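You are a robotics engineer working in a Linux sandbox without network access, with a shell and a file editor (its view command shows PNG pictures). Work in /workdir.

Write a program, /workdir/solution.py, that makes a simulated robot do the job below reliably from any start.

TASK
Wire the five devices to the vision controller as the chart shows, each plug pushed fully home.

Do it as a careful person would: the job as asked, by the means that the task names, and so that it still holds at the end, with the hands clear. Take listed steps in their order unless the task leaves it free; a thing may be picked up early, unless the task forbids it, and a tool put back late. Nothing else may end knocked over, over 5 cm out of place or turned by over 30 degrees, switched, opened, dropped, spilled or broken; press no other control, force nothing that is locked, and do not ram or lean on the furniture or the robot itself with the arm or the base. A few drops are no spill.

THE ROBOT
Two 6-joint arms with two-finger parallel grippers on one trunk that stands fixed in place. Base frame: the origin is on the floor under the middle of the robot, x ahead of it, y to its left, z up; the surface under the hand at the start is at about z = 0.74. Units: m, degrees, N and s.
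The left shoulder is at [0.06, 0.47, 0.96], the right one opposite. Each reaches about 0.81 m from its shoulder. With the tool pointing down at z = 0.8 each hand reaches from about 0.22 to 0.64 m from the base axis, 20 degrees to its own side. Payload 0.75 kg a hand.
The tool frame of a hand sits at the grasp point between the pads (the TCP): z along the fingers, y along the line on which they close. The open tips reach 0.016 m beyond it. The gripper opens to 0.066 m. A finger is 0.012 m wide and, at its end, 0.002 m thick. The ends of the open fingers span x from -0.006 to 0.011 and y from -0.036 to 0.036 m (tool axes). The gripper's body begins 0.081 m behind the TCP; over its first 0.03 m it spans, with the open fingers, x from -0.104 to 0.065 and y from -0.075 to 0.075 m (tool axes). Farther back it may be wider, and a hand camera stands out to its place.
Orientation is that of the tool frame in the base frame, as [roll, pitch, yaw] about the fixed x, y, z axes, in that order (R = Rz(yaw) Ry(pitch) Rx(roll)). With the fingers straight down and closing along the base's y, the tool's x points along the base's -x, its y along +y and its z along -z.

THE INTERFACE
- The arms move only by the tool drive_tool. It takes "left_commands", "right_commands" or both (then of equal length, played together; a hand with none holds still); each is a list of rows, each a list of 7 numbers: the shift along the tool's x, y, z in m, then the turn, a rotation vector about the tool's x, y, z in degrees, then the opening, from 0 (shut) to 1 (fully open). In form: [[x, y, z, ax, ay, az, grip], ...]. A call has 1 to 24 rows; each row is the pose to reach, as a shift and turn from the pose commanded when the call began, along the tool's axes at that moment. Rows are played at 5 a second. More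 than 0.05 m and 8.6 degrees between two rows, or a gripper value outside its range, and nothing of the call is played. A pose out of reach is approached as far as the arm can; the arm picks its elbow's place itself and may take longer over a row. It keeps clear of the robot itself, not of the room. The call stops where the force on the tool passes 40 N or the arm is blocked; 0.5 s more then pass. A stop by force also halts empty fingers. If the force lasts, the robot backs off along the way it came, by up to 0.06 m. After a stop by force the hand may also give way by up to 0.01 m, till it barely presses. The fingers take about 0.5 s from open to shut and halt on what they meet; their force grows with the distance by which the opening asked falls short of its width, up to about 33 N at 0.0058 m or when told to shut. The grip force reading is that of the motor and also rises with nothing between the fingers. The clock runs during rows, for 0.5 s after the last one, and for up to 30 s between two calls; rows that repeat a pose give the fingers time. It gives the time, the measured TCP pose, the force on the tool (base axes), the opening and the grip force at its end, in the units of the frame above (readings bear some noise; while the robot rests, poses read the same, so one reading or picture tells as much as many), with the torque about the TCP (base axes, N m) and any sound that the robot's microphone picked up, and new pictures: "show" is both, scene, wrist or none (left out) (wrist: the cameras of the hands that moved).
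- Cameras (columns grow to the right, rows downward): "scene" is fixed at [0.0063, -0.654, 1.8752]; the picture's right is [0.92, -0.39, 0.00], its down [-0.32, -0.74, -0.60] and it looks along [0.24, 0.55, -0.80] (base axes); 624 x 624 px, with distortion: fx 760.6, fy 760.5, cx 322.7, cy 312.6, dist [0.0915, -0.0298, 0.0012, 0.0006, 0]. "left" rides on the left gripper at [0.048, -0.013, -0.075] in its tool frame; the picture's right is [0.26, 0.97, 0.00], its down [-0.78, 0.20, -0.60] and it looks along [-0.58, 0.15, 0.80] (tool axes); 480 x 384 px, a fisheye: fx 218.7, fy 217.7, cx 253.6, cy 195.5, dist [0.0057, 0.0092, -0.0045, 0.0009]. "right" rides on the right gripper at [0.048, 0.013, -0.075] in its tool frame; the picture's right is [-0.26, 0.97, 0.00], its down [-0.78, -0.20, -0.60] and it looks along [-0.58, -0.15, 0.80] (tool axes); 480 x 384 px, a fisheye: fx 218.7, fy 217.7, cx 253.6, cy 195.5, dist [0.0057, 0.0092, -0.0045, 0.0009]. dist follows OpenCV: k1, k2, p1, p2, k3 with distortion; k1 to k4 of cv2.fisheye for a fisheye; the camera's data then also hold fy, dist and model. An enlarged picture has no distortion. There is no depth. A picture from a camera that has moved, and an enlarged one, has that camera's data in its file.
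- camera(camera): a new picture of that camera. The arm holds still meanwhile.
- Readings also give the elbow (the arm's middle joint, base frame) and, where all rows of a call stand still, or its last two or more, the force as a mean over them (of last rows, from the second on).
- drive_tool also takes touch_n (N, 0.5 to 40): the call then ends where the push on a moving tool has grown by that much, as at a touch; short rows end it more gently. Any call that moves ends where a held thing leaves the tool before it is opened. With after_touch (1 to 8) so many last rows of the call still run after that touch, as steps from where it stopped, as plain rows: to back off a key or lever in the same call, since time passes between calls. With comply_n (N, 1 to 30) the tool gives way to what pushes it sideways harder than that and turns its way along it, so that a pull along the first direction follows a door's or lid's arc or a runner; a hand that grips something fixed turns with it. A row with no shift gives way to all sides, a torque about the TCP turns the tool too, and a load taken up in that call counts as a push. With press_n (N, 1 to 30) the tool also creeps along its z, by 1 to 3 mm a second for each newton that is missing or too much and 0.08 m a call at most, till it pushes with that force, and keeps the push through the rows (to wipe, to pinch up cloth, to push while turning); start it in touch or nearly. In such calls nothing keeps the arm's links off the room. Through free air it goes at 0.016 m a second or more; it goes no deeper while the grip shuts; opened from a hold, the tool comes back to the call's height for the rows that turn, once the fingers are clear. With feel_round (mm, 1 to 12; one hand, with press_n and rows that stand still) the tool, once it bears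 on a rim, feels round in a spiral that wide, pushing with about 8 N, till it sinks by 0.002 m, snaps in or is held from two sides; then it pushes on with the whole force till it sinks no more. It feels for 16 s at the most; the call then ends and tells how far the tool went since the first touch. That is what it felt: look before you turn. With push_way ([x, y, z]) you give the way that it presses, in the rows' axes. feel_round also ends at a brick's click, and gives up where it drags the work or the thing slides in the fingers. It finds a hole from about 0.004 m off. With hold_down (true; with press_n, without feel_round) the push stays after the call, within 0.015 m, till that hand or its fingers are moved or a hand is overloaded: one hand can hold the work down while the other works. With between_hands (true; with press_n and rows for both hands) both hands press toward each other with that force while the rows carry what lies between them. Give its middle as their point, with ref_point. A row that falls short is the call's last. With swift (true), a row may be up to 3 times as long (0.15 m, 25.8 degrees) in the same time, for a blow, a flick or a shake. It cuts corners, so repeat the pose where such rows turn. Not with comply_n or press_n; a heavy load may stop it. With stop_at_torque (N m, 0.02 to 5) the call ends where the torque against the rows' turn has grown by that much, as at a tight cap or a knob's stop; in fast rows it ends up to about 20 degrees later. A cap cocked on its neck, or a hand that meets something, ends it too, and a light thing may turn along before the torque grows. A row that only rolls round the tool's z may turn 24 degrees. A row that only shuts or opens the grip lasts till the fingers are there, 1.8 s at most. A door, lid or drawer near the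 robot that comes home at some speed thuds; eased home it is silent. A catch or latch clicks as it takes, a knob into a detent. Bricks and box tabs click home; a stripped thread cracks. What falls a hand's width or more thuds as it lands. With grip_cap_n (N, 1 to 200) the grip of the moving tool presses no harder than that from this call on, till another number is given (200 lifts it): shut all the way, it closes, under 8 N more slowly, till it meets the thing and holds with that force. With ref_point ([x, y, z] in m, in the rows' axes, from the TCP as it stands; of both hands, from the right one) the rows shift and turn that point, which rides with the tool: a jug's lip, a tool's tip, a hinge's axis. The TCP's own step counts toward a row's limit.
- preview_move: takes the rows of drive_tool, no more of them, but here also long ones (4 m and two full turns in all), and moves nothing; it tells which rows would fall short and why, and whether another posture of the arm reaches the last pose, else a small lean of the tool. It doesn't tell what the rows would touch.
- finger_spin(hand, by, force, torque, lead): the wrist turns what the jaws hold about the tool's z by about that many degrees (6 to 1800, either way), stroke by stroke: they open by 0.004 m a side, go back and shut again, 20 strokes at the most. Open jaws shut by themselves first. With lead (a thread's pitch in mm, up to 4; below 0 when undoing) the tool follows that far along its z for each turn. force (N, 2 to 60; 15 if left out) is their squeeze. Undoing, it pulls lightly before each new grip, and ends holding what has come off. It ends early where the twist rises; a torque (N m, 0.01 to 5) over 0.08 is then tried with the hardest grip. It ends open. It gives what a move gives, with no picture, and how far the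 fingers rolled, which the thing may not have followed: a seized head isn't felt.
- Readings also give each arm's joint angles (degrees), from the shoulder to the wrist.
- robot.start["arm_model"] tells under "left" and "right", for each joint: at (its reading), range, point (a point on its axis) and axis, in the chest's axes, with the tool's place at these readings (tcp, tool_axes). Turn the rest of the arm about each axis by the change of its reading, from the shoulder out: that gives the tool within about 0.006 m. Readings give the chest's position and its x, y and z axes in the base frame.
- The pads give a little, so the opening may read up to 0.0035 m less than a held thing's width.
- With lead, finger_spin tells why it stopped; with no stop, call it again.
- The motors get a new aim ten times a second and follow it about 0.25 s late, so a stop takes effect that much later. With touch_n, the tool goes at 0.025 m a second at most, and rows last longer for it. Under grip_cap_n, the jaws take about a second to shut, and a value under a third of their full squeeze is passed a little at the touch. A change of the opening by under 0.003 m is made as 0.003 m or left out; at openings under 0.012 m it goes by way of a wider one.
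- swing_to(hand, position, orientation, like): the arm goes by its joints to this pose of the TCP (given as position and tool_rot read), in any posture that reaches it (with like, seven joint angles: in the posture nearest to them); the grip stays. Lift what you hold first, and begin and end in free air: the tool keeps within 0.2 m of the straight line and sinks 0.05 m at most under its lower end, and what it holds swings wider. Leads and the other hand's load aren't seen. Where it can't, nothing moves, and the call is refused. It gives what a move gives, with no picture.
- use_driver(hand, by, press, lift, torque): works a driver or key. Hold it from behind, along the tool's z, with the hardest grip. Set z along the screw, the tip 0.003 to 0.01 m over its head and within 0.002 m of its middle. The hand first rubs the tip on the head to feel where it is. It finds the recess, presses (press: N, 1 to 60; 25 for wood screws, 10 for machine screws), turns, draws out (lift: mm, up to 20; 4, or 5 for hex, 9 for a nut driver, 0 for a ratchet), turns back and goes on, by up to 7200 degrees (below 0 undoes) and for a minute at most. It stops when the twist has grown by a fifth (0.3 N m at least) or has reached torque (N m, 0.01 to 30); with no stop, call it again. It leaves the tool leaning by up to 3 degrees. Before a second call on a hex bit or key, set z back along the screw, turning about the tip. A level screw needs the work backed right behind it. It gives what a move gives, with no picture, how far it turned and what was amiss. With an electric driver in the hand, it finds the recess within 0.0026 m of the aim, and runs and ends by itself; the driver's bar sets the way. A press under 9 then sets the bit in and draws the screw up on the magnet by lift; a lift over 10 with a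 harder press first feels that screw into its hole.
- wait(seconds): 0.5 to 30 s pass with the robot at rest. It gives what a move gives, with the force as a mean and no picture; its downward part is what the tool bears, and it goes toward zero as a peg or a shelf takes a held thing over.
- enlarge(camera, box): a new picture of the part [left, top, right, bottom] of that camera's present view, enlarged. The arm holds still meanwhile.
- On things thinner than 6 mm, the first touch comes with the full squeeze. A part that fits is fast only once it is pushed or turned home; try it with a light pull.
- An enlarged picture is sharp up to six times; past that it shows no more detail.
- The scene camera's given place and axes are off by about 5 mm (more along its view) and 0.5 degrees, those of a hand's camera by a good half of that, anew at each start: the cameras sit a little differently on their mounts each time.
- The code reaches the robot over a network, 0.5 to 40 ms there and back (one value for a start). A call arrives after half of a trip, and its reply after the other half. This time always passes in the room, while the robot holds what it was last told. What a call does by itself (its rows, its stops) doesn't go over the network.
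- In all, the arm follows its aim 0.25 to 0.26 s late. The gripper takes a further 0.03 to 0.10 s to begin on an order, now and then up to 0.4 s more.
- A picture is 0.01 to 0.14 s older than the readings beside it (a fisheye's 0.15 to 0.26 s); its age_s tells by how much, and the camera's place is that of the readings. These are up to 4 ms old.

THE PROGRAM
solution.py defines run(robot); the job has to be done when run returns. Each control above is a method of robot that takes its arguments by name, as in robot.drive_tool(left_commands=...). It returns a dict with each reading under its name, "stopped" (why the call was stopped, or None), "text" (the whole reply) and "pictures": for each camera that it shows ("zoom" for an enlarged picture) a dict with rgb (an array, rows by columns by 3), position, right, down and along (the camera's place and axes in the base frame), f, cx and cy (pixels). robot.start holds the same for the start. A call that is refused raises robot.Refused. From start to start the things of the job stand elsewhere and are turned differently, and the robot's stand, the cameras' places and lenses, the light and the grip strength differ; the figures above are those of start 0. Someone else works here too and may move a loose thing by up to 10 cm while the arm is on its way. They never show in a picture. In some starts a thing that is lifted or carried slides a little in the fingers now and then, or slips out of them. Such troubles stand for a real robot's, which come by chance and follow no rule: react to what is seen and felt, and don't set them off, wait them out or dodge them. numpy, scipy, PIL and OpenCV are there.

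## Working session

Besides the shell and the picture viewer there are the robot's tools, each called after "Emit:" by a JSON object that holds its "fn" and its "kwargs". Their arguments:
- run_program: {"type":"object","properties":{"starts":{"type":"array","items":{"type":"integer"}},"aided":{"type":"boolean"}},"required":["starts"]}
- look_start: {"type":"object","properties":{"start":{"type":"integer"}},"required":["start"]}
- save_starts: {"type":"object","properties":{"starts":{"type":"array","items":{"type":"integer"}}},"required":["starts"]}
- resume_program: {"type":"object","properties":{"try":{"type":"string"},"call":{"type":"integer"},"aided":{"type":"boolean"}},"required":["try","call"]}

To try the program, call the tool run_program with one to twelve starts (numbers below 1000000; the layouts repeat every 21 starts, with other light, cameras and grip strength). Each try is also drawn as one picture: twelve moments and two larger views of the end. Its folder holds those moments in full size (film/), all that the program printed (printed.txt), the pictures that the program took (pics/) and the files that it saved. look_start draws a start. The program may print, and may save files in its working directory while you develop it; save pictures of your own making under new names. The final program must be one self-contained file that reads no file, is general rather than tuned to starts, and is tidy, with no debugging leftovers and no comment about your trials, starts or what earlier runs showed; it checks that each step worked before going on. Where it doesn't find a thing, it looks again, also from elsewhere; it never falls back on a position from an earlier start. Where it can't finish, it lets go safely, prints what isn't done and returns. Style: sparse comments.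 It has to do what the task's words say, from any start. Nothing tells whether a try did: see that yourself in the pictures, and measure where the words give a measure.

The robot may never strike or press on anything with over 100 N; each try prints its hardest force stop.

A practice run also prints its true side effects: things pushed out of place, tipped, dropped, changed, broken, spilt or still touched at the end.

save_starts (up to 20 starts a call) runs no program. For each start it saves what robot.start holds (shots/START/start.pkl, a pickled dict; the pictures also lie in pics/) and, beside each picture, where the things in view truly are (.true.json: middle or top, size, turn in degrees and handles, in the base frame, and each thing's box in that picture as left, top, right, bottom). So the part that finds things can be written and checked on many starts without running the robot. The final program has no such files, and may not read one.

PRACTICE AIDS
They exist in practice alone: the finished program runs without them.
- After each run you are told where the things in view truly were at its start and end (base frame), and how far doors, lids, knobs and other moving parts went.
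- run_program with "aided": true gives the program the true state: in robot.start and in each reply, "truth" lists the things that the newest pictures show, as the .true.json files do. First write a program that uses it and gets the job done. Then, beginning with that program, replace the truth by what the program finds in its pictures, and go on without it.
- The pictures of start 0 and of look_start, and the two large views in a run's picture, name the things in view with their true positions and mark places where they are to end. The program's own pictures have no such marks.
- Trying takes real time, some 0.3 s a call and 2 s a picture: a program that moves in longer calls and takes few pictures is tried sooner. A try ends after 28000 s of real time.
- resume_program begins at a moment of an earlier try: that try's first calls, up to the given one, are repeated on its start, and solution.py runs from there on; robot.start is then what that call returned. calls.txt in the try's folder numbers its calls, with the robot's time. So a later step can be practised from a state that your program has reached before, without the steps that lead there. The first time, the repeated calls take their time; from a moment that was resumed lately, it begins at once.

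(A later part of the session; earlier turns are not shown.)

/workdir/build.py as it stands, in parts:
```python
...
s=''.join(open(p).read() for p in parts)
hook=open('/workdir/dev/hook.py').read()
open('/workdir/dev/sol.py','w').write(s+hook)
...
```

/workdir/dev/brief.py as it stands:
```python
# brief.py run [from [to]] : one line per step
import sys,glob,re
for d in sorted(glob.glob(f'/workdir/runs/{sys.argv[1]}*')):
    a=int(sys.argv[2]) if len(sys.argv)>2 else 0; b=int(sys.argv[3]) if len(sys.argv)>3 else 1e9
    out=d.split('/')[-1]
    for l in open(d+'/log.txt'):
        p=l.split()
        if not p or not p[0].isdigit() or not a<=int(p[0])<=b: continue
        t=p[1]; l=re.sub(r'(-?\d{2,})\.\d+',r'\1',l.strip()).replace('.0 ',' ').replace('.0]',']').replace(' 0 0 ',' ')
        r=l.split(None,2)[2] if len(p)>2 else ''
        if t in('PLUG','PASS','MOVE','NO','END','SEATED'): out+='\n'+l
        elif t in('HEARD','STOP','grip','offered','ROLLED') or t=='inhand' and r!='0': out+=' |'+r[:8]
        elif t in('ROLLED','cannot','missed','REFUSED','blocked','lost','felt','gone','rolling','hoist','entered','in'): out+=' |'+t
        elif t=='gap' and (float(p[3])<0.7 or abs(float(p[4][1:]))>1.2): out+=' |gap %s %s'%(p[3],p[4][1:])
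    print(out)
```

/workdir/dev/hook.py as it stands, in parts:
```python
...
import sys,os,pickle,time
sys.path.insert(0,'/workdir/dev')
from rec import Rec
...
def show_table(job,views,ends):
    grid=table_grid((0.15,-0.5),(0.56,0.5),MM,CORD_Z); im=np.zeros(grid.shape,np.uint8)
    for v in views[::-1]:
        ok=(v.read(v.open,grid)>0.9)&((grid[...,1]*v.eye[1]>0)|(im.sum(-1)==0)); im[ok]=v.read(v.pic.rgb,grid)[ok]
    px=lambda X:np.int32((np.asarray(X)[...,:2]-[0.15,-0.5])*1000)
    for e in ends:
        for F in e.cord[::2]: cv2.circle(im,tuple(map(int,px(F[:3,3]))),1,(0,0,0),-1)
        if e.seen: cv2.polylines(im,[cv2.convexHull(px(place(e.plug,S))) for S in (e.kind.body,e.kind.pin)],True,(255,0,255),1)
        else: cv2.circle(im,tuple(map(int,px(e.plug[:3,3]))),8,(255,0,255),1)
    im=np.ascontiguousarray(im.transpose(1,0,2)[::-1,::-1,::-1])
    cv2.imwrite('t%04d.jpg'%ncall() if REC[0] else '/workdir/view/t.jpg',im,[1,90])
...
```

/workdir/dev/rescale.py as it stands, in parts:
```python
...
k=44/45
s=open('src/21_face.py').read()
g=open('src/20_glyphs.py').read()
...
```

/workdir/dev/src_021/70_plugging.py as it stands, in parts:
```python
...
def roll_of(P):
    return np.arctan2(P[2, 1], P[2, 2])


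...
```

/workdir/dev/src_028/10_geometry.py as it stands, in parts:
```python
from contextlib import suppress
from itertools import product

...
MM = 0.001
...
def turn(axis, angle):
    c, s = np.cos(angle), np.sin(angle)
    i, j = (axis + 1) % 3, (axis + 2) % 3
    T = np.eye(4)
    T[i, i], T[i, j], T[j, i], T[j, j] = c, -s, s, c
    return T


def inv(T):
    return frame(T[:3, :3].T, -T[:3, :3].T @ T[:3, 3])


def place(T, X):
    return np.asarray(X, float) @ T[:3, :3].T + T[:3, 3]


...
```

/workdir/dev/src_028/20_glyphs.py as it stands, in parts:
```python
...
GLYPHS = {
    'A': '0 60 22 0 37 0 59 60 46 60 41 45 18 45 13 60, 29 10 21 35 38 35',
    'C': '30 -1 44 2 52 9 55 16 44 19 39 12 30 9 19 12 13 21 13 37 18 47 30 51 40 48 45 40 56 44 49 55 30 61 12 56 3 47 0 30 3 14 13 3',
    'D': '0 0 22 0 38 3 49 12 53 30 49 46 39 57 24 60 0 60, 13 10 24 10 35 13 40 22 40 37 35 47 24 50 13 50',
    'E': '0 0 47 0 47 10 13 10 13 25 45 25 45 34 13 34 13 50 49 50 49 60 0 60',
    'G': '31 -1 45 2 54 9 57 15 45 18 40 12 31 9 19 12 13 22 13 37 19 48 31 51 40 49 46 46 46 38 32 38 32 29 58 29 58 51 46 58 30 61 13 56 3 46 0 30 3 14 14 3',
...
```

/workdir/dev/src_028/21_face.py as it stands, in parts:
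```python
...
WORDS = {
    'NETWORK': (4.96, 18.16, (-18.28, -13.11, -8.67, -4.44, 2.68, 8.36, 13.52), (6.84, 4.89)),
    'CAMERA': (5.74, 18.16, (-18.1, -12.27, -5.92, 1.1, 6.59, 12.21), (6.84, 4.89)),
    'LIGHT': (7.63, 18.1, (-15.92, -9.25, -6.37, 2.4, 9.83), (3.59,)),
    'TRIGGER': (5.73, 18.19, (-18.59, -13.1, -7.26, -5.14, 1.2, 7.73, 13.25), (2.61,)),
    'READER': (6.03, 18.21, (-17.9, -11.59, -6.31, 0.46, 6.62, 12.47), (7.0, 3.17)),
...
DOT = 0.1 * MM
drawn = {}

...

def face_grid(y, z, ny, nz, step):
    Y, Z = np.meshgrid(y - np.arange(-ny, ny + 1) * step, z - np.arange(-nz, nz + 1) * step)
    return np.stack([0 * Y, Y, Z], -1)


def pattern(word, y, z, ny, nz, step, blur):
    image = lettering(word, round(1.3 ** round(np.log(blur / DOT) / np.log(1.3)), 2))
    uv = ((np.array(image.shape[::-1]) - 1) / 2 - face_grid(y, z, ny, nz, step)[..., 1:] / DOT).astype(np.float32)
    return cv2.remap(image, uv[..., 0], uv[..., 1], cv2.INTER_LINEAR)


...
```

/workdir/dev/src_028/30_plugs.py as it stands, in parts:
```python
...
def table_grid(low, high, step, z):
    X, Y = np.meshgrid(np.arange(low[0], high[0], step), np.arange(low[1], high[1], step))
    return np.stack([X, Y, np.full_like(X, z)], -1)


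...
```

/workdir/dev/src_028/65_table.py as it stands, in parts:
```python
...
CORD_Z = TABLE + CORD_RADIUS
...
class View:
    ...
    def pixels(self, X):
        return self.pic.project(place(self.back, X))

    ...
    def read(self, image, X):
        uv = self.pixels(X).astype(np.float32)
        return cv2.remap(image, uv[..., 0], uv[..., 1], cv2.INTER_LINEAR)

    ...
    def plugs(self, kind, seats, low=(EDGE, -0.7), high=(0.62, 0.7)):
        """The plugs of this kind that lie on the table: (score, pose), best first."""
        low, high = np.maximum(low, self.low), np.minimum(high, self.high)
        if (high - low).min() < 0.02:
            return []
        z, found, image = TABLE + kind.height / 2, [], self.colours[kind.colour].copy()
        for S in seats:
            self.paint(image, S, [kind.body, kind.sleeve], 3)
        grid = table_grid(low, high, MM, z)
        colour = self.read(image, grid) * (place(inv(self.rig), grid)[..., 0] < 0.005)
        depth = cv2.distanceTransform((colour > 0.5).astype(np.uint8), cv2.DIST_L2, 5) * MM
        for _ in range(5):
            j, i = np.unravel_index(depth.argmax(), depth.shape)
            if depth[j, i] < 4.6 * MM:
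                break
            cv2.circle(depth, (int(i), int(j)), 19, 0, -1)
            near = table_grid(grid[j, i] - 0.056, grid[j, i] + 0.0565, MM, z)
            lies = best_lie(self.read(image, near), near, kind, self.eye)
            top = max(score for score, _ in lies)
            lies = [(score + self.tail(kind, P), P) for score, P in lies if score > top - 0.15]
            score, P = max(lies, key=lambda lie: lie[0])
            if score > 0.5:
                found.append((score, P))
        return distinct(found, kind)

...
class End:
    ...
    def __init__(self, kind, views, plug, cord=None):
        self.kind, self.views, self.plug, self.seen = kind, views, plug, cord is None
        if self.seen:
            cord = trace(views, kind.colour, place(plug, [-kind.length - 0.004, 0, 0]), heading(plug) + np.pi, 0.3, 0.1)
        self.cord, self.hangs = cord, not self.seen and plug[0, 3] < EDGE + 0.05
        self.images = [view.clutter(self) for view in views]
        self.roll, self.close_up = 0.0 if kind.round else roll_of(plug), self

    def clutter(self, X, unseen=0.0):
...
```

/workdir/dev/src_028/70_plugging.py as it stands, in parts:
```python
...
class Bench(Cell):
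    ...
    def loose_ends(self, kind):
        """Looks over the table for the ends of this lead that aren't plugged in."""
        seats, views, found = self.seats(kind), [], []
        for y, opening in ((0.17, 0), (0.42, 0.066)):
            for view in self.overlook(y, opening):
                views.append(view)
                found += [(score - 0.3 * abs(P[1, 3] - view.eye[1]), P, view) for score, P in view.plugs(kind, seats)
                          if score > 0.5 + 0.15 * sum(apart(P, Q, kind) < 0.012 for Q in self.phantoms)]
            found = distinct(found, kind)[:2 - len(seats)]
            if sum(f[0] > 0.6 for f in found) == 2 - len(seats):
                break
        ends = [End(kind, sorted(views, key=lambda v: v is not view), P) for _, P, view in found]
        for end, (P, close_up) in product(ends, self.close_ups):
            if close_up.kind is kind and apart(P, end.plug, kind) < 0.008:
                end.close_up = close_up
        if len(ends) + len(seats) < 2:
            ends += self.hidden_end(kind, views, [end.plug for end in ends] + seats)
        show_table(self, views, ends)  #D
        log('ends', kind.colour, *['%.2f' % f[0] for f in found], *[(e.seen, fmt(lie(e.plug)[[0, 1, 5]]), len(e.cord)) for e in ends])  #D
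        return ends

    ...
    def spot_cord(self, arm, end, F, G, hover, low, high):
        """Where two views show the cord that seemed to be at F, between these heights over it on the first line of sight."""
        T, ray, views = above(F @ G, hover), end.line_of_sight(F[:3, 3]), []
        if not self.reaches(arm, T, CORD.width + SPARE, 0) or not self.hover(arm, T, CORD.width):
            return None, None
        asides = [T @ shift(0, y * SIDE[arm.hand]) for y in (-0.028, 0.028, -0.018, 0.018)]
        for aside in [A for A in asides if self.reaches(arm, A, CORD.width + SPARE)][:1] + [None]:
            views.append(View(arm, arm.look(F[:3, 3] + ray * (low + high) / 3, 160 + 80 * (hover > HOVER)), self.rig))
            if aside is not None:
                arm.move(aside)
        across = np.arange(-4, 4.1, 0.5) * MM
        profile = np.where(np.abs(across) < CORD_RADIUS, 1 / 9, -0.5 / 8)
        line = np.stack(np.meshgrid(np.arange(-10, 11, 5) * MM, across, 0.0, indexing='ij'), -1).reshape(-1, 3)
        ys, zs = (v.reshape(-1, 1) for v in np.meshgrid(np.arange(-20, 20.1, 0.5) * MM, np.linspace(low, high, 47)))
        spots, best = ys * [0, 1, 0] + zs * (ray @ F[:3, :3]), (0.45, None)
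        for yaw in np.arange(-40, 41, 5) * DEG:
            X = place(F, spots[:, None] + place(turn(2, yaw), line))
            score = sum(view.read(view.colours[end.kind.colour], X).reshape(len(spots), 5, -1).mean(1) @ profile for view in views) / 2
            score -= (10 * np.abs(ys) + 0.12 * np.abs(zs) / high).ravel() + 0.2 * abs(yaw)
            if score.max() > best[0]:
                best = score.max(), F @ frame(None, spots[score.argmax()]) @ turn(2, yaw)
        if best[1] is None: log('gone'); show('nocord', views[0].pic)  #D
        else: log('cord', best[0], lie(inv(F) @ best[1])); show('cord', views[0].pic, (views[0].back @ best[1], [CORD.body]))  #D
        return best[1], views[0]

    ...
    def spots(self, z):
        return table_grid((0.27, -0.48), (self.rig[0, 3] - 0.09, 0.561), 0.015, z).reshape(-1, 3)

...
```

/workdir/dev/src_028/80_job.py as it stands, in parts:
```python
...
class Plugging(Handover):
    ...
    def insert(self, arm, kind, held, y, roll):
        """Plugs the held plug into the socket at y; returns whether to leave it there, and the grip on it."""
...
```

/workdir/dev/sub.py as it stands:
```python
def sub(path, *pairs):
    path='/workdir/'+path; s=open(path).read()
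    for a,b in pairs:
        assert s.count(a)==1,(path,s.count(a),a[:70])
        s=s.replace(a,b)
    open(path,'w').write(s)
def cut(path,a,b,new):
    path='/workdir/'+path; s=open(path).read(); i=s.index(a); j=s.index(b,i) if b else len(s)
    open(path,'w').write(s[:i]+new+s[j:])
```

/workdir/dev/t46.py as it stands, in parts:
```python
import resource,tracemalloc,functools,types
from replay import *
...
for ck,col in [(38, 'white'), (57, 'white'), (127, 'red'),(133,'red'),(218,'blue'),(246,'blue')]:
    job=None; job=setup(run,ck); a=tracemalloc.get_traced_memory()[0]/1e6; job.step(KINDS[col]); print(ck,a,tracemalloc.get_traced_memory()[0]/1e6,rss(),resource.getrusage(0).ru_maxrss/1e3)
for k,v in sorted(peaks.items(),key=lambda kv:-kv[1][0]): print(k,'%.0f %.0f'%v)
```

```bash
cd /workdir && cat > /tmp/e2.py <<'EOF'
import sys; sys.path.insert(0,'/workdir/dev')
from sub import *
sub('src/10_geometry.py',("from itertools import product","from functools import cache, lru_cache\nfrom itertools import product"))
cut('src/21_face.py','drawn = {}','def face_grid','''

@cache
def lettering(word):
    """The word and its socket's outline as an image centred on the socket, DOT to the pixel."""
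    cap, z, edges, outline = WORDS[word]
    nx, nz = (250 if outline else 470), 320
    fine = np.zeros((4 * (2 * nz + 1), 4 * (2 * nx + 1)), np.uint8)
    for letter, x in zip(word, edges):
        loops = [np.array(s.split(), float).reshape(-1, 2) for s in GLYPHS[letter].split(',')]
        loops = [((p - [0, 30]) * cap / 60 + [x, -z]) * 10 + [nx + 0.375, nz + 0.375] for p in loops]
        cv2.fillPoly(fine, [np.round(p * 64).astype(np.int32) for p in loops], 255, cv2.LINE_8, 4)
    image = cv2.resize(fine, None, fx=0.25, fy=0.25, interpolation=cv2.INTER_AREA) / np.float32(255)
    if outline:
        X, Z = np.meshgrid(np.arange(-nx, nx + 1) / 10, np.arange(-nz, nz + 1) / 10)
        d = np.hypot(X, Z) - outline[0] if len(outline) == 1 else np.maximum(abs(X) - outline[0], abs(Z) - outline[1])
        image += (0.65 * np.exp(-0.5 * (d / 0.25) ** 2)).astype(np.float32)
    return image


@lru_cache(10)
def blurred(word, dots):
    return cv2.GaussianBlur(lettering(word), (0, 0), dots)


''')
sub('src/21_face.py',("image = lettering(word, round(","image = blurred(word, round("))
sub('src/65_table.py',
("""        uv = self.pixels(X).astype(np.float32)
""","""        uv = np.concatenate([self.pixels(rows).astype(np.float32) for rows in np.array_split(X, 1 + X.size // 60000)])
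"""),
("(place(inv(self.rig), grid)[..., 0] < 0.005)","(grid @ self.rig[:3, 0] < self.rig[:3, 3] @ self.rig[:3, 0] + 0.005)"))
sub('src/70_plugging.py',
("X = place(F, spots[:, None] + place(turn(2, yaw), line))","X = place(F, spots)[:, None] + line @ (F @ turn(2, yaw))[:3, :3].T"))
sub('dev/hook.py',("grid=table_grid((0.15,-0.5),(0.56,0.5),MM,CORD_Z);","grid=table_grid((0.15,-0.5),(0.56,0.5),MM,CORD_Z).astype(np.float32);"))
EOF
cat dev/sub.py; python3 /tmp/e2.py && python3 build.py && sed -n 10,22p src/21_face.py && cd dev && time python3 t46.py
```

```text
def sub(path, *pairs):
    path='/workdir/'+path; s=open(path).read()
    for a,b in pairs:
        assert s.count(a)==1,(path,s.count(a),a[:70])
        s=s.replace(a,b)
    open(path,'w').write(s)
def cut(path,a,b,new):
    path='/workdir/'+path; s=open(path).read(); i=s.index(a); j=s.index(b,i) if b else len(s)
    open(path,'w').write(s[:i]+new+s[j:])
                                        9.21, 14.3, 20.29, 24.85, 29.4, 34.39), ()),
}
PORTS = {'NETWORK': 0.11, 'CAMERA': 0.066, 'LIGHT': 0.022, 'TRIGGER': -0.022, 'READER': -0.066, 'MONITOR': -0.11}
DEVICES = {'CAMERA': 0.375, 'LIGHT': 0.28, 'TRIGGER': 0.188, 'READER': -0.195, 'MONITOR': -0.33}
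LABELS = [*PORTS.items(), *DEVICES.items(), ('VISIONCONTROLLER', 0.0)]
SOCKET_Z = 0.782
DOT = 0.1 * MM


@cache
def lettering(word):
    """The word and its socket's outline as an image centred on the socket, DOT to the pixel."""
    cap, z, edges, outline = WORDS[word]
base 81.98144
38 6.318062 50.689283 170.192896 166.08
57 48.911446 80.180795 211.21024 206.064
127 60.403392 86.53669 224.137216 218.688
133 82.885743 107.158824 257.753088 251.536
218 89.229413 133.349759 279.109632 291.444
246 103.64124 127.887968 302.3872 295.068
step 66 156
loose_ends 56 145
spot_cord 30 156
plugs 21 139
find_plug 21 143
insert 21 96
__init__ 20 154
show_table 20 145
fit_face 19 96
match_face 19 96
likeness 13 154
hidden_end 10 132
trace 8 134
clutter 7 140
resting_place 2 126
fit_lying 0 132
fit_outline 0 132
best_lie 0 133
show 0 148
real	0m53.874s
user	0m53.552s
sys	0m0.572s
```

```bash
cd /workdir && python3 dev/brief.py 028_start | cut -c1-190
```

```text
028_start21
41 PLUG white left -0.066 [420 86 -50] (0.016, 0) [40 -10 0 0] |17 |snap |felt
72 PLUG white right -0.195 [392 -103 -40] (0.016, 0) [25 0 -0 0] |16 |snap
104 MOVE red right 0.022 [410 -138 70] (0.016, 0) [20 0] to [420 90 60] |11
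120 PLUG red left 0.022 [414 91 70] (0.016, 0) [25 0] |11 |snap
148 PLUG red left 0.28 [342 -42 50] (0.016, 0) [20 -20 0 0] |11 |entered
185 MOVE blue left -0.11 [349 186 -100] (0.016, 0) [30 0] to [300 -90 -78] |20
205 PLUG blue right -0.11 [296 -85 -90] (0.016, 0) [25 0 -0 0] |19 |snap
240 MOVE blue left -0.33 [294 179 -130] (0.016, 0.004) [10 0] to [300 -90 -82] |20
256 PLUG blue right -0.33 [293 -90 -90] (0.016, 0) [20 0 -0 0] |19 |snap
286 MOVE yellow left 0.188 [333 85 -70] (0.016, 0.004) [10 0] to [375 90 -58] |10
303 PLUG yellow left -0.022 [321 76 -60] (0.016, 0) [20 0 -15 0] |11 |snap
330 PLUG yellow left 0.188 [481 88 -40] (0.016, 0) [25 0] |11 |snap
363 PLUG green left 0.066 [230 83 90] (0.016, 0) [25 20 0 0] |14
028_start23
41 PLUG white left -0.066 [437 97 -90] (0.016, 0) [30 0] |17 |snap
72 PLUG white right -0.195 [382 -6.1 -80] (0.016, 0) [15 10 -0 0] |17 |missed |felt |missed |snap |felt
138 MOVE red right 0.022 [459 -37 80] (0.011, 0) [20 -10] to [315 120 83] |blocked
145 MOVE red right 0.022 [456 -38 85] (0.016, 0.004) [10 -10] to [297 117 90] |11
161 PLUG red left 0.022 [285 101 110] (0.016, 0) [25 10 0 0] |11 |snap
192 PLUG red left 0.28 [336 -98 -90] (0.016, 0.004) [20 0] |11 |snap
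225 MOVE blue left -0.11 [438 145 -148] cord 0.035 [10 0] to [326 -31 -118] |2.9
242 PLUG blue left -0.11 [290 -88 -120] (0.016, 0) [30 0] |20 |felt |snap
280 MOVE blue left -0.33 [295 144 -110] (0.016, 0) [30 0] to [300 -120 -80] |20
297 PLUG blue right -0.33 [299 -119 -80] (0.016, 0) [25 0 -0 0] |20
028_start25
43 MOVE white left -0.195 [459 114 -70] (0.016, 0) [20 0] to [405 -90 -67] |17
59 PLUG white right -0.195 [406 -90 -70] (0.016, 0) [25 0 -0 0] |17 |snap
89 MOVE white left -0.066 [511 117 40] (0.021, 0) [30 -10] to [405 -105 -66] |17
106 MOVE white right -0.066 [435 -78 10] (0.016, 0) [20 0] to [420 -105 -16] |17
123 MOVE white right -0.066 [437 -79 20] (0.016, 0) [20 0] to [405 -105 -2.4] |17
140 PLUG white right -0.066 [415 -82 30] (0.016, 0) [25 0 -0 0] |17 |snap |felt
172 PLUG red right 0.022 [486 15 70] (0.016, 0) [30 -20 15 0] |11 |snap
208 PLUG red left 0.28 [418 115 80] (0.016, 0) [20 0] |11 |snap
238 MOVE blue right -0.11 [384 32 -80] (0.016, 0) [-20 0] to [405 -150 -79] |19
254 PLUG blue right -0.11 [390 -145 -100] (0.016, 0) [25 0 -0 0] |19 |felt |snap
286 PLUG blue right -0.33 [258 -38 -130] (0.016, 0) [20 0 -0 0] |20 |snap
321 PLUG yellow left 0.188 [258 194 -100] (0.016, 0) [30 0] |11 |snap
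353 PLUG yellow left -0.022 [196 164 -110] (0.016, 0) [30 -30 -15 0] |11
028_start26
43 MOVE white left -0.195 [459 2.8 -70] (0.016, 0) [30 0] to [360 -90 -80] |16
59 PLUG white right -0.195 [362 -89 -80] (0.016, 0) [25 0 -0 0] |17 |snap |felt
88 PLUG white right -0.066 [509 7.5 -20] (0.016, 0) [30 10 -0 0] |17 |felt |snap
124 MOVE red right 0.28 [388 -53 100] (0.039, 0.0) [10 0] to [360 90 79] |6.2
140 PLUG red left 0.28 [363 88 80] (0.016, 0) [20 0] |11 |snap
171 PLUG red right 0.022 [504 36 50] (0.021, 0) [30 -10 15 0] |11 |snap
200 MOVE blue left -0.11 [360 -11 -120] (0.016, 0) [30 0] to [360 -90 -90] |20
217 PLUG blue right -0.11 [361 -86 -90] (0.016, 0) [25 0 -0 0] |19 |felt |missed |snap
263 MOVE blue left -0.33 [294 47 -120] (0.016, 0) [20 0] to [360 -90 -81] |19
279 PLUG blue right -0.33 [350 -96 -80] (0.016, 0) [20 0 -0 0] |19 |snap
308 PLUG yellow left 0.188 [231 73 -120] (0.016, 0) [40 0] |11 |snap
340 PLUG yellow left -0.022 [223 122 -100] (0.016, 0) [30 -20 -15 0] |11 |snap
374 MOVE green left 0.375 [224 -64 100] (0.016, 0) [-10 20] to [270 180 70] |13
390 MOVE green right 0.066 [274 -142 130] (0.016, 0) [30 0] to [315 105 123] |13
407 PLUG green left 0.375 [264 171 80] (0.016, 0) [20 20 0 0] |13 |snap
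443 PLUG green left 0.066 [396 120 130] (0.016, 0) [20 -20 0 0] |13 |snap
509 SEATED 10 {'green': 0, 'red': 0, 'yellow': 0, 'white': 0, 'blue': 0}
511 END real 5.48e+03 cpu 380
028_start27
43 MOVE white left -0.195 [445 45 -70] (0.016, 0) [20 0] to [330 -75 -78] |17
59 PLUG white right -0.195 [328 -78 -90] (0.016, 0) [25 0 -0 0] |16 |snap
88 MOVE white right -0.066 [513 -195 -70] (0.037, 0.0) [20 10] to [420 -225 -79] |6.3
104 PLUG white right -0.066 [411 -230 -100] (0.016, 0) [30 0 -0 0] |17 |felt |snap
136 MOVE red right 0.28 [366 -55 70] (0.016, 0) [20 0] to [360 90 79] |11
152 PLUG red left 0.28 [361 89 80] (0.016, 0) [20 0] |11 |snap
184 PLUG red right 0.022 [445 -106 0] (0.016, 0) [30 0 15 0] |11 |snap
214 PLUG blue right -0.11 [232 38 180] (0.016, 0) [25 0 -0 0] |20 |snap
246 PLUG blue right -0.33 [295 81 140] (0.016, 0) [20 0 -0 0] |19 |snap
279 PLUG yellow left 0.188 [248 104 -100] (0.016, 0) [25 -10 0 0] |11 |snap
308 MOVE yellow right -0.022 [205 95 -100] (0.016, 0) [-10 -30] to [315 -180 -76] |0
322 MOVE yellow left -0.022 [198 97 -110] (0.039, 0.0) [10 -30] to [345 -60 -57] |0
336 MOVE yellow left -0.022 [213 182 -117] cord 0.045 [20 -20] to [278 -89 -68] |2.7 |left sto
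354 MOVE yellow left -0.022 [233 219 -113] cord 0.055 [10 -10] to [353 -43 -78] |3.3
028_start30
43 MOVE white left -0.195 [450 68 -110] (0.016, 0) [20 10] to [300 -60 -155] |17
60 PLUG white right -0.195 [303 -66 -130] (0.016, 0) [25 10 -0 0] |17 |snap
97 MOVE white right -0.066 [509 106 70] (0.037, 0.0) [30 -20] to [300 -75 174] |6.1
115 PLUG white right -0.066 [265 35 130] (0.016, 0) [30 0 -0 0] |16 |snap |felt
146 PLUG red right 0.022 [408 -193 120] (0.016, 0) [25 0 15 0] |11 |snap
179 MOVE red right 0.28 [314 -173 110] (0.016, 0.004) [10 0] to [300 90 67] |11
195 PLUG red left 0.28 [297 93 80] (0.016, 0) [25 0] |11 |snap
223 MOVE blue left -0.11 [363 121 -80] (0.021, 0) [20 0] to [420 -90 -58] |20
240 PLUG blue right -0.11 [374 -98 -90] (0.016, 0) [25 0 -0 0] |19 |snap |felt
272 MOVE blue left -0.33 [273 85 -130] (0.016, 0) [20 0] to [300 -90 -70] |20
289 PLUG blue right -0.33 [287 -99 -90] (0.016, 0) [20 0 -0 0] |19 |snap
321 MOVE yellow left -0.022 [325 16 -110] (0.016, 0) [30 0] to [300 -75 -86] |11
338 PLUG yellow left 0.188 [377 -30 -100] (0.016, 0) [30 0] |11
028_start33
43 PLUG white right -0.195 [449 -44 -70] (0.016, 0) [15 10 -0 0] |17 |snap
75 PLUG white right -0.066 [513 -68 0] (0.016, 0) [30 0 -0 0] |17 |felt |snap
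112 PLUG red right 0.022 [457 -200 70] (0.016, 0) [30 0 15 0] |11 |right st
133 MOVE red right 0.28 [418 -183 70] (0.016, 0) [20 0] to [360 75 86] |11
150 PLUG red left 0.28 [362 71 80] (0.016, 0) [20 0] |11 |snap
180 PLUG red right 0.022 [454 -229 -50] (0.016, 0) [30 0 15 0] |11 |snap
211 MOVE blue left -0.11 [368 144 -70] (0.016, 0) [20 0] to [390 -120 -58] |20 |thud
232 PLUG blue right -0.11 [354 -101 -80] (0.016, 0) [25 0 -0 0] |19 |snap |felt
267 MOVE blue left -0.33 [307 81 -130] (0.016, 0) [20 0] to [360 -120 -79] |19
284 PLUG blue right -0.33 [359 -122 -80] (0.016, 0) [20 0 -0 0] |19 |snap
319 MOVE yellow right -0.022 [338 -47 -60] (0.016, 0.004) [10 0] to [330 -285 -77] |11
339 PLUG yellow right -0.022 [333 -285 -60] (0.016, 0) [30 0 -0 0] |11
028_start34
43 MOVE white left -0.195 [412 -24 -90] (0.016, 0) [30 0] to [375 -90 -77] |17
59 PLUG white right -0.195 [374 -95 -80] (0.016, 0) [25 0 -0 0] |-66
66 PLUG white right -0.066 [477 -64 -60] (0.016, 0) [20 10 -0 0] |17 |felt |snap
99 PLUG white right -0.195 [399 -181 -60] (0.016, 0.004) [25 0 -0 0] |45
106 PLUG white right -0.195 [400 -183 -56] (0.023, 0.004) [25 0 -0 45] |17 |felt |snap
134 PLUG red right 0.022 [438 -128 110] (0.016, 0) [30 -10 15 0] |11 |snap
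166 PLUG red left 0.28 [399 12 50] (0.016, 0) [20 -10 0 0] |11 |snap
198 MOVE blue left -0.11 [364 163 -80] (0.037, 0.0) [10 0] to [390 -90 -60] |6
215 PLUG blue right -0.11 [372 -98 -80] (0.016, 0) [25 0 -0 0] |20 |snap |felt
247 MOVE blue left -0.33 [245 120 -150] (0.016, 0) [20 0] to [360 -90 -83] |20
264 PLUG blue right -0.33 [358 -94 -80] (0.016, 0) [20 0 -0 0] |20 |snap |gap 0.964 -1.6
306 PLUG yellow left 0.188 [275 158 -80] (0.016, 0) [25 -10 0 0] |11 |snap
338 PLUG yellow left -0.022 [220 116 -100] (0.016, 0) [30 -30 -15 0] |11 |snap
374 MOVE green right 0.375 [223 -131 100] (0.016, 0) [0 20] to [270 30 88]
028_start35
47 PASS white left -0.066 [444 253 100] (0.003, 0) [-30 30] |gone
61 MOVE white left -0.195 [447 150 -90] (0.016, 0) [20 0] to [375 -90 -81] |left sto
83 MOVE white left -0.195 [447 150 -90] (0.016, 0.004) [10 0] to [345 -75 -85]
103 MOVE white left -0.195 [447 151 -90] (0.023, 0) [20 0] to [360 -75 -83] |left sto
125 MOVE white left -0.195 [447 151 -90] (0.037, 0.0) [10 0] to [360 -75 -83] |5.9
144 PLUG white right -0.195 [359 -73 -80] (0.016, 0) [20 0 -0 0] |gone
151 PLUG white right -0.195 [359 -74 -80] (0.016, 0.004) [20 0 -0 0] |gone
158 PLUG white right -0.195 [359 -73 -80] (0.016, 0) [20 0 -0 0] |gone
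169 PASS white left -0.066 [382 178 -20] (0.003, 0) [-10 30] |gone
183 PASS white left -0.066 [331 195 160] (0.003, 0) [-10 10 0 30] |gone
199 MOVE white left -0.195 [309 178 -160] (0.016, 0) [20 0] to [375 -120 -67] |gone
215 MOVE white right -0.195 [357 -63 -80] tow 0.015 [10 0] to [405 -210 108] |blocked
227 PLUG red left 0.28 [439 61 80] (0.016, 0) [20 -10 0 0] |11 |snap
255 PLUG red right 0.022 [480 60 60] (0.016, 0) [30 -10 15 0] |blocked
262 MOVE red left 0.022 [453 13 53] cord 0.015 [10 -10] to [425 306 89] |2.5
280 PLUG red left 0.022 [425 364 90] (0.016, 0) [30 0] |11 |snap
311 MOVE blue left -0.11 [384 39 -120] (0.016, 0) [20 0] to [405 -105 -83] |blocked
318 MOVE blue left -0.11 [386 41 -120] (0.016, 0.004) [10 0] to [347 -72 -96] |20
334 PLUG blue right -0.11 [342 -78 -100] (0.016, 0.004) [25 0 -0 0] |19 |snap |felt
366 MOVE blue right -0.33 [343 48 -100] (0.016, 0) [-10 0] to [285 -480 -63] |blocked
373 MOVE blue left -0.33 [345 49 -98] (0.016, 0.004) [10 0] to [331 268 -179]
028_start36
43 PLUG white left -0.066 [471 76 -70] (0.016, 0) [40 10 0 0] |16 |snap |felt
77 PLUG white right -0.195 [501 -58 -10] (0.016, 0) [30 10 -0 0] |17 |snap
109 PLUG red left 0.28 [417 -56 50] (0.016, 0) [20 -30 0 0] |11 |snap
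140 PLUG red left 0.022 [499 -77 0] (0.016, 0) [35 -20 0 0] |11 |snap
173 MOVE blue left -0.11 [332 98 -110] (0.037, 0.0) [10 0] to [390 -90 -69] |5.6
190 PLUG blue right -0.11 [382 -90 -80] (0.016, 0) [25 0 -0 0] |19 |snap |felt
218 MOVE blue left -0.33 [291 99 -110] (0.016, 0) [30 0] to [390 -105 -80] |19
235 PLUG blue right -0.33 [390 -105 -80] (0.016, 0) [20 0 -0 0] |19 |snap
266 MOVE yellow left -0.022 [332 -36 -160] (0.016, 0) [20 10] to [285 60 168] |blocked
275 MOVE yellow left -0.022 [336 -36 -154] (0.023, 0.004) [10 0] to [288 58 172]
288 PLUG yellow left -0.022 [335 -39 -150] (0.016, 0.004) [25 0] |11 |pop |missed
028_start40
43 MOVE white left -0.195 [470 185 -80] (0.016, 0) [20 10] to [360 -75 -81] |17
59 PLUG white right -0.195 [359 -75 -80] (0.016, 0) [20 0 -0 0] |16 |snap
95 MOVE white left -0.066 [511 149 50] (0.023, 0) [30 -10] to [435 -120 -65] |blocked
109 MOVE white left -0.066 [506 146 48] (0.016, 0) [30 -10] to [431 -102 -64] |17
129 PLUG white right -0.066 [515 -98 -10] (0.016, 0) [30 0 -0 0] |17 |snap
161 MOVE red right 0.022 [461 -162 90] (0.039, 0.0) [30 0] to [435 120 69] |5.9
178 PLUG red left 0.022 [427 119 80] (0.016, 0) [25 0] |11 |snap
206 MOVE red right 0.28 [334 -38 90] (0.016, 0) [20 0] to [300 90 67] |11
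223 PLUG red left 0.28 [295 90 70] (0.016, 0) [20 0] |11 |snap
253 PLUG blue right -0.11 [310 -42 -130] (0.016, 0) [20 10 -0 0] |20 |snap
286 PLUG blue right -0.33 [267 -25 -140] (0.016, 0) [20 0 -0 0] |19 |snap
321 MOVE yellow left 0.188 [368 201 -100] (0.011, 0) [30 0] to [360 165 -100] |blocked
328 MOVE yellow left 0.188 [369 204 -98] (0.009, 0.004) [10 0] to [361 167 -98] |11
344 PLUG yellow left 0.188 [362 168 -100] (0.016, 0) [25 0] |11 |snap
377 MOVE yellow left -0.022 [310 178 -100] (0.009, 0.004) [10 0] to [300 -60 -71] |11
028_start59
43 PLUG white right -0.195 [364 0.2 -80] (0.016, 0) [15 10 -0 0] |17 |snap |felt
75 MOVE white right -0.066 [477 -216 -90] (0.003, 0) [-10 10] to [420 -225 -86] |17
91 PLUG white right -0.066 [415 -224 -100] (0.016, 0) [30 0 -0 0] |17 |felt |snap
125 MOVE red right 0.28 [458 -188 91] cord 0.035 [10 0] to [392 31 78] |2.9
143 PLUG red left 0.28 [400 103 90] (0.016, 0) [20 0] |11 |snap
170 PLUG red right 0.022 [514 -95 0] (0.016, 0) [30 20 15 0] |11 |pop |snap |gap 0.131 -1.6 |gap 0.189 -1.8 |gap 0.156 -1.9 |gap 0.156 -2.2
228 PLUG white right -0.195 [480 -167 -60] (0.016, 0) [25 0 -0 0] |16 |snap |gap 0.923 -1.4
275 PLUG blue right -0.33 [286 -33 -150] (0.021, 0) [20 0 -0 0] |19 |snap
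319 PLUG blue right -0.11 [343 -72 -140] (0.016, 0) [20 0 -0 0] |19
```

```bash
cd /workdir && cat > /tmp/e3.py <<'EOF'
import sys; sys.path.insert(0,'/workdir/dev')
from sub import *
sub('src/65_table.py',
("""        self.roll, self.close_up = 0.0 if kind.round else roll_of(plug), self
""","""        self.roll, self.closer = 0.0 if kind.round else roll_of(plug), None

    @property
    def close_up(self):
        \"\"\"The end as it showed from just above, if it has been seen so.\"\"\"
        return self.closer or self
"""))
sub('src/70_plugging.py',("end.close_up = close_up","end.closer = close_up"))
EOF
python3 /tmp/e3.py; python3 build.py; cd dev; sed -i 's/job=None; job=setup/job=None; gc.collect(); job=setup/; s/^import resource,/import gc,resource,/' t46.py; sed -i 's/    job.phantoms=getattr(job,.phantoms.,\[\]); job.close_ups=getattr(job,.close_ups.,\[\])/&\n    for _,e in job.close_ups: e.closer=None/' replay.py; python3 t46.py | head -12; cd ..; grep -h " high " runs/028_start*/log.txt | cut -c1-80
```

```text
base 82.194432
38 6.330062 6.636966 148.819968 166.34
57 12.692987 17.992203 174.948352 170.732
127 17.848735 25.998404 176.422912 172.092
133 34.003323 34.268063 171.032576 187.408
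218 25.930516 26.109913 162.377728 208.516
246 25.938279 26.205067 160.903168 208.516
step 67 92
loose_ends 56 82
spot_cord 30 92
plugs 21 69
find_plug 21 74
481 high 6 0.932 [-0.9 0.4 -0.1 0.1 0.3 -6.2]
483 high 6 0.886 [-1.0 0.4 -0.0 0.3 0.7 -6.0]
485 high 6 0.842 [-0.7 0.4 -0.1 1.3 -0.6 -6.0]
487 high 6 0.964 [-0.3 0.0 0.2 1.1 0.3 -1.2]
489 high 11 0.791 [-0.3 -0.1 0.1 0.6 0.6 -2.2]
491 high 20 0.947 [-0.4 -0.2 0.2 0.9 0.3 -0.9]
493 high 21 0.952 [0.0 0.1 0.3 0.1 -0.8 -0.7]
498 high 17 0.706 [-0.1 -0.2 0.1 0.3 -0.6 3.4]
500 high 21 0.959 [-0.2 0.0 -0.1 -0.4 1.8 -1.7]
502 high 7 0.987 [0.2 -0.2 0.1 0.0 -0.7 0.1]
504 high 6 0.86 [0.1 -0.3 0.0 -0.1 -0.7 2.7]
506 high 6 0.927 [0.1 -0.2 -0.2 -0.4 0.0 2.7]
199 high 8 0.145 [-1.0 -0.3 -0.0 0.8 -0.2 2.3]
201 high 11 0.073 [-1.1 -0.0 -0.0 0.2 -0.6 2.4]
203 high 8 0.0662 [-1.4 -0.3 -0.0 0.4 -0.4 6.4]
205 high 26 0.991 [-0.5 0.0 0.1 0.9 0.3 -2.9]
210 high 28 0.838 [0.6 -0.3 0.1 0.3 0.3 3.1]
212 high 6 0.83 [0.5 -0.1 0.0 -0.1 -0.1 -0.1]
```

```bash
cd /workdir && awk '$1>=43 && $1<=226' runs/028_start35/log.txt | grep -v option | cut -c1-200; cat dev/vv.py dev/tv.py
```

```text
47 ends white 0.84 0.53 (True, '[447.0 150.8 -90.0]', 60) (True, '[444.6 253.2 100.0]', 16)
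47 errands (-0.066, 0.0) (-0.195, 3.8) 8.7p 15.4p
47 PASS white left -0.066 [444.6 253.2 100.0] (0.003, 0) [-30.0 0.0 0.0 30.0]
52 lying [0.06, 0.06] 0.0609 [445.3 251.2 747.5 58.4 16.7 97.6]
52 gone
52 CHECKPOINT white
61 ends white 0.84 0.50 (True, '[447.0 150.9 -90.0]', 60) (True, '[446.6 223.7 100.0]', 10)
61 errands (-0.066, 0.0) (-0.195, 3.1) 9.5p 14.6p 9.4r
61 MOVE white left -0.195 [447.0 150.9 -90.0] (0.016, 0) [20.0 0.0] to [375.0 -90.0 -81.0]
66 lying [0.9, 0.74] 0.896 [449.8 152.7 745.2 0.5 -0.1 -88.3]
66 hindrance 0.016 0
68 lying [0.91, 0.64] 0.912 [450.0 152.6 744.5 0.3 0.3 -88.2]
69 STOP left stopped in row 4 (left hand): the force on the tool passed its limit at 42 N (the readings are from after the stop); the commanded pose is now the measured one []
69 down [1.7 -8.1 25.5] [-7.5 3.2 5.1]
72 CHECKPOINT white
83 ends white 0.84 0.53 (True, '[447.0 150.5 -90.0]', 60) (True, '[492.0 218.9 -90.0]', 56)
83 errands (-0.066, 0.0) (-0.195, 2.8) 15.7p 14.4r 10.1r
83 MOVE white left -0.195 [447.0 150.5 -90.0] (0.016, 0.004) [10.0 0.0] to [345.0 -75.0 -85.3]
88 lying [0.88, 0.74] 0.884 [450.1 151.9 745.2 0.5 0.5 -88.3]
88 hindrance 0.016 0
90 lying [0.89, 0.69] 0.885 [450.0 152.2 745.1 0.4 0.3 -88.3]
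91 down [6.8 -7.3 19.4] [-10.2 5.5 28.4]
94 CHECKPOINT white
103 ends white 0.85 0.54 (True, '[447.0 151.6 -90.0]', 60) (True, '[492.0 222.3 -90.0]', 55)
103 errands (-0.066, 0.0) (-0.195, 2.9) 15.2p 14.7r 11.0r
103 MOVE white left -0.195 [447.0 151.6 -90.0] (0.023, 0) [20.0 0.0] to [360.0 -75.0 -83.3]
108 lying [0.89, 0.65] 0.888 [450.1 152.7 745.0 0.5 -0.0 -88.3]
108 hindrance 0.023 0
110 lying [0.89, 0.66] 0.891 [450.2 152.8 744.3 0.6 0.7 -88.3]
111 STOP left stopped in row 3 (left hand): the force on the tool passed its limit at 40 N (the readings are from after the stop); the commanded pose is now the measured one []
111 down [8.7 -7.2 35.3] [-1.0 0.8 1.0]
114 CHECKPOINT white
125 ends white 0.85 0.54 (True, '[447.0 151.0 -90.0]', 60) (True, '[486.6 218.9 -100.0]', 56)
125 errands (-0.066, 0.0) (-0.195, 2.8) 15.2p 11.6r
125 MOVE white left -0.195 [447.0 151.0 -90.0] (0.037, 0.0) [10.0 0.0] to [360.0 -75.0 -83.3]
130 lying [0.87, 0.69] 0.87 [449.5 152.1 745.5 0.7 0.1 -88.4]
130 hindrance 0.037 0
132 lying [0.87, 0.55] 0.87 [449.3 152.5 745.5 0.4 0.3 -88.3]
133 down [-1.2 -1.3 0.9] [-2.4 -0.4 3.9]
134 grip 5.9
137 lay [355.8 -39.1 764.3 -180.0 10.0 96.7] 5.9
139 CHECKPOINT white
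144 ends white 0.83 0.79 (True, '[508.0 42.9 -60.0]', 60) (True, '[359.4 -73.8 -80.0]', 18)
144 errands (-0.066, 0.0) (-0.195, 0.0) 0.7p 1.4p 5.2p
144 PLUG white right -0.195 [359.4 -73.8 -80.0] (0.016, 0) [20.0 0.0 -0.0 0.0]
146 lying [0.35, 0.21] 0.349 [357.8 -71.6 745.0 0.8 2.0 -83.9]
146 gone
146 CHECKPOINT white
151 ends white 0.81 0.79 (True, '[507.0 44.5 -60.0]', 60) (True, '[359.4 -74.2 -80.0]', 19)
151 errands (-0.066, 0.0) (-0.195, 0.0) 5.2p 6.1p 6.7p
151 PLUG white right -0.195 [359.4 -74.2 -80.0] (0.016, 0.004) [20.0 0.0 -0.0 0.0]
153 lying [0.37, 0.23] 0.374 [357.8 -71.5 745.2 0.9 2.7 -84.0]
153 gone
153 CHECKPOINT white
158 ends white 0.82 0.80 (True, '[507.0 44.5 -60.0]', 60) (True, '[359.4 -73.2 -80.0]', 18)
158 errands (-0.066, 0.0) (-0.195, 0.0) 5.8p 6.4p 10.2p
158 PLUG white right -0.195 [359.4 -73.2 -80.0] (0.016, 0) [20.0 0.0 -0.0 0.0]
160 lying [0.38, 0.22] 0.384 [357.7 -71.5 745.4 0.9 2.3 -84.3]
160 gone
160 CHECKPOINT white
169 ends white 0.84 0.57 (True, '[508.0 43.3 -60.0]', 60) (True, '[382.2 178.2 -20.0]', 60)
169 errands (-0.066, 0.0) (-0.195, 2.4) 10.4p
169 PASS white left -0.066 [382.2 178.2 -20.0] (0.003, 0) [-10.0 0.0 0.0 30.0]
174 lying [0.17, 0.21] 0.325 [381.3 177.5 748.2 93.5 18.8 -32.0]
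174 gone
174 CHECKPOINT white
183 ends white 0.83 0.53 (True, '[508.0 43.0 -60.0]', 60) (True, '[331.8 195.3 160.0]', 42)
183 errands (-0.066, 0.0) (-0.195, 3.3) 13.5p
183 PASS white left -0.066 [331.8 195.3 160.0] (0.003, 0) [-10.0 10.0 0.0 30.0]
189 lying [0.16, 0.18] 0.241 [332.3 195.5 748.3 -72.0 -1.4 157.1]
189 gone
189 CHECKPOINT white
199 ends white 0.83 0.54 (True, '[508.0 42.7 -60.0]', 60) (True, '[309.8 178.1 -160.0]', 47)
199 errands (-0.195, 0.0) (-0.066, 0.5) 10.1r
199 MOVE white left -0.195 [309.8 178.1 -160.0] (0.016, 0) [20.0 0.0] to [375.0 -120.0 -67.4]
205 lying [0.18, 0.21] 0.335 [315.4 174.5 744.1 63.6 4.9 -146.6]
205 gone
205 CHECKPOINT white
215 ends white 0.84 (True, '[508.0 43.8 -60.0]', 60) (False, '[361.3 -77.9 -72.6]', 98)
215 errands (-0.195, 0.0) (-0.066, 4.0) 11.9r 11.0r
215 MOVE white right -0.195 [357.2 -63.5 -80.0] tow 0.015 [10.0 0.0] to [405.0 -210.0 108.3]
222 cord 0.565 [-4.7 -12.4 8.0 0.0 0.0 -5.0]
222 hindrance 0 0.634
222 blocked
222 hindrance 0 0.634
222 CHECKPOINT red
# vv.py run ncols start:pattern ...   (montage over several starts)
import sys,glob,cv2,numpy as np,os
n=int(sys.argv[2]); ims=[]
for a in sys.argv[3:]:
    s,p=a.split(':'); F=[]
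    for d in sorted(glob.glob(f'/workdir/runs/{sys.argv[1]}_start{s}')):
        if '-' in p and p[0].isdigit():
            a,b=map(int,p.split('-')); F+=[f for f in sorted(glob.glob(d+'/d*.jpg')) if a<=int(os.path.basename(f)[1:5])<=b]
        else: F+=sorted(glob.glob(d+'/d%04d_*.jpg'%int(p) if p.isdigit() else d+'/d*_'+p+'*.jpg'))
    for f in F:
        im=cv2.imread(f); im=np.pad(im,((0,max(0,480-im.shape[0])),(0,max(0,480-im.shape[1])),(0,0))); im=cv2.resize(im,(480,480)); t=f.split('start')[1].split('/')[0]+':'+os.path.basename(f)[1:-4]
        cv2.putText(im,t,(4,470),0,1.1,(0,0,0),6); cv2.putText(im,t,(4,470),0,1.1,(255,255,255),2); ims.append(im)
print(len(ims)); ims=ims[:42]
while len(ims)%n: ims.append(0*ims[0])
im=np.vstack([np.hstack(ims[i:i+n]) for i in range(0,len(ims),n)]); s=min(1,min(1900,380*n)/im.shape[1])
cv2.imwrite('/workdir/view/a.png',cv2.resize(im,None,fx=s,fy=s,interpolation=cv2.INTER_AREA))
# montage of table maps: tv.py run ncols call...
import sys,glob,cv2,numpy as np,os
d=sorted(glob.glob(f'/workdir/runs/{sys.argv[1]}*'))[0]; n=int(sys.argv[2]); F=[]
A=sorted(glob.glob(d+'/t0*.jpg')+glob.glob(d+'/t1*.jpg'))
for p in sys.argv[3:]:
    a,b=map(int,p.split('-')) if '-' in p else (int(p),int(p))
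    F+=[f for f in A if a<=int(os.path.basename(f)[1:5])<=b]
ims=[]
for f in F[:24]:
    im=cv2.imread(f); cv2.putText(im,os.path.basename(f)[1:-4],(4,400),0,1,(0,0,0),5); cv2.putText(im,os.path.basename(f)[1:-4],(4,400),0,1,(255,255,255),2); ims.append(im)
while len(ims)%n: ims.append(0*ims[0])
im=np.vstack([np.hstack(ims[i:i+n]) for i in range(0,len(ims),n)]); s=min(1,1800/im.shape[1])
cv2.imwrite('/workdir/view/b.png',cv2.resize(im,None,fx=s,fy=s,interpolation=cv2.INTER_AREA))
```

```bash
cd /workdir && python3 dev/vv.py 028 4 35:66 35:68 35:90 35:132 35:146 35:153 35:174 35:222 && python3 dev/tv.py 028_start35 2 47 144 && grep " rig " runs/028_start35/log.txt | cut -c1-250; grep -E "mount|outlook" runs/028_start35/log.txt | cut -c1-150
```

```text
8
21 rig [507.6 -9.0 782.0 0.0 0.0 -1.0] [array([ 0.24,  0.25, -0.42, -2.2 ,  0.98,  3.93]), array([0., 0., 0., 0., 0., 0.])] [2.5 0.5 2.2 5.5 3.9]
34 rig [519.3 2.9 782.0 0.0 0.0 0.2] [array([ 1.74,  0.18, -0.29, -2.19,  0.83,  4.11]), array([-1.26,  0.34, -0.85,  2.46,  0.46, -0.94])] [3.2 0.7 2.8 4.9 3.9 3.7 1.3 2.3]
0 mount left 0.867 [1.2 -1.2 -1.1 0.0 0.0 -0.0] [189.0 171.0 147.0]
4 mount left 0.995 [0.9 -1.3 -1.4 -0.0 0.1 -0.0] [186.0 168.0 143.0]
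4 mount right 0.828 [-2.0 1.1 -4.8 0.0 -0.0 -0.0] [200.0 165.0 125.0]
8 mount right 0.997 [-2.3 1.2 -5.5 -0.0 0.0 -0.0] [200.0 165.0 125.0]
36 outlook left 77 76 [1.1 -2.4 -1.1 0.2 -0.2 0.4]
41 outlook right 79 79 [-2.6 -1.7 0.6 0.5 0.2 -0.2]
```

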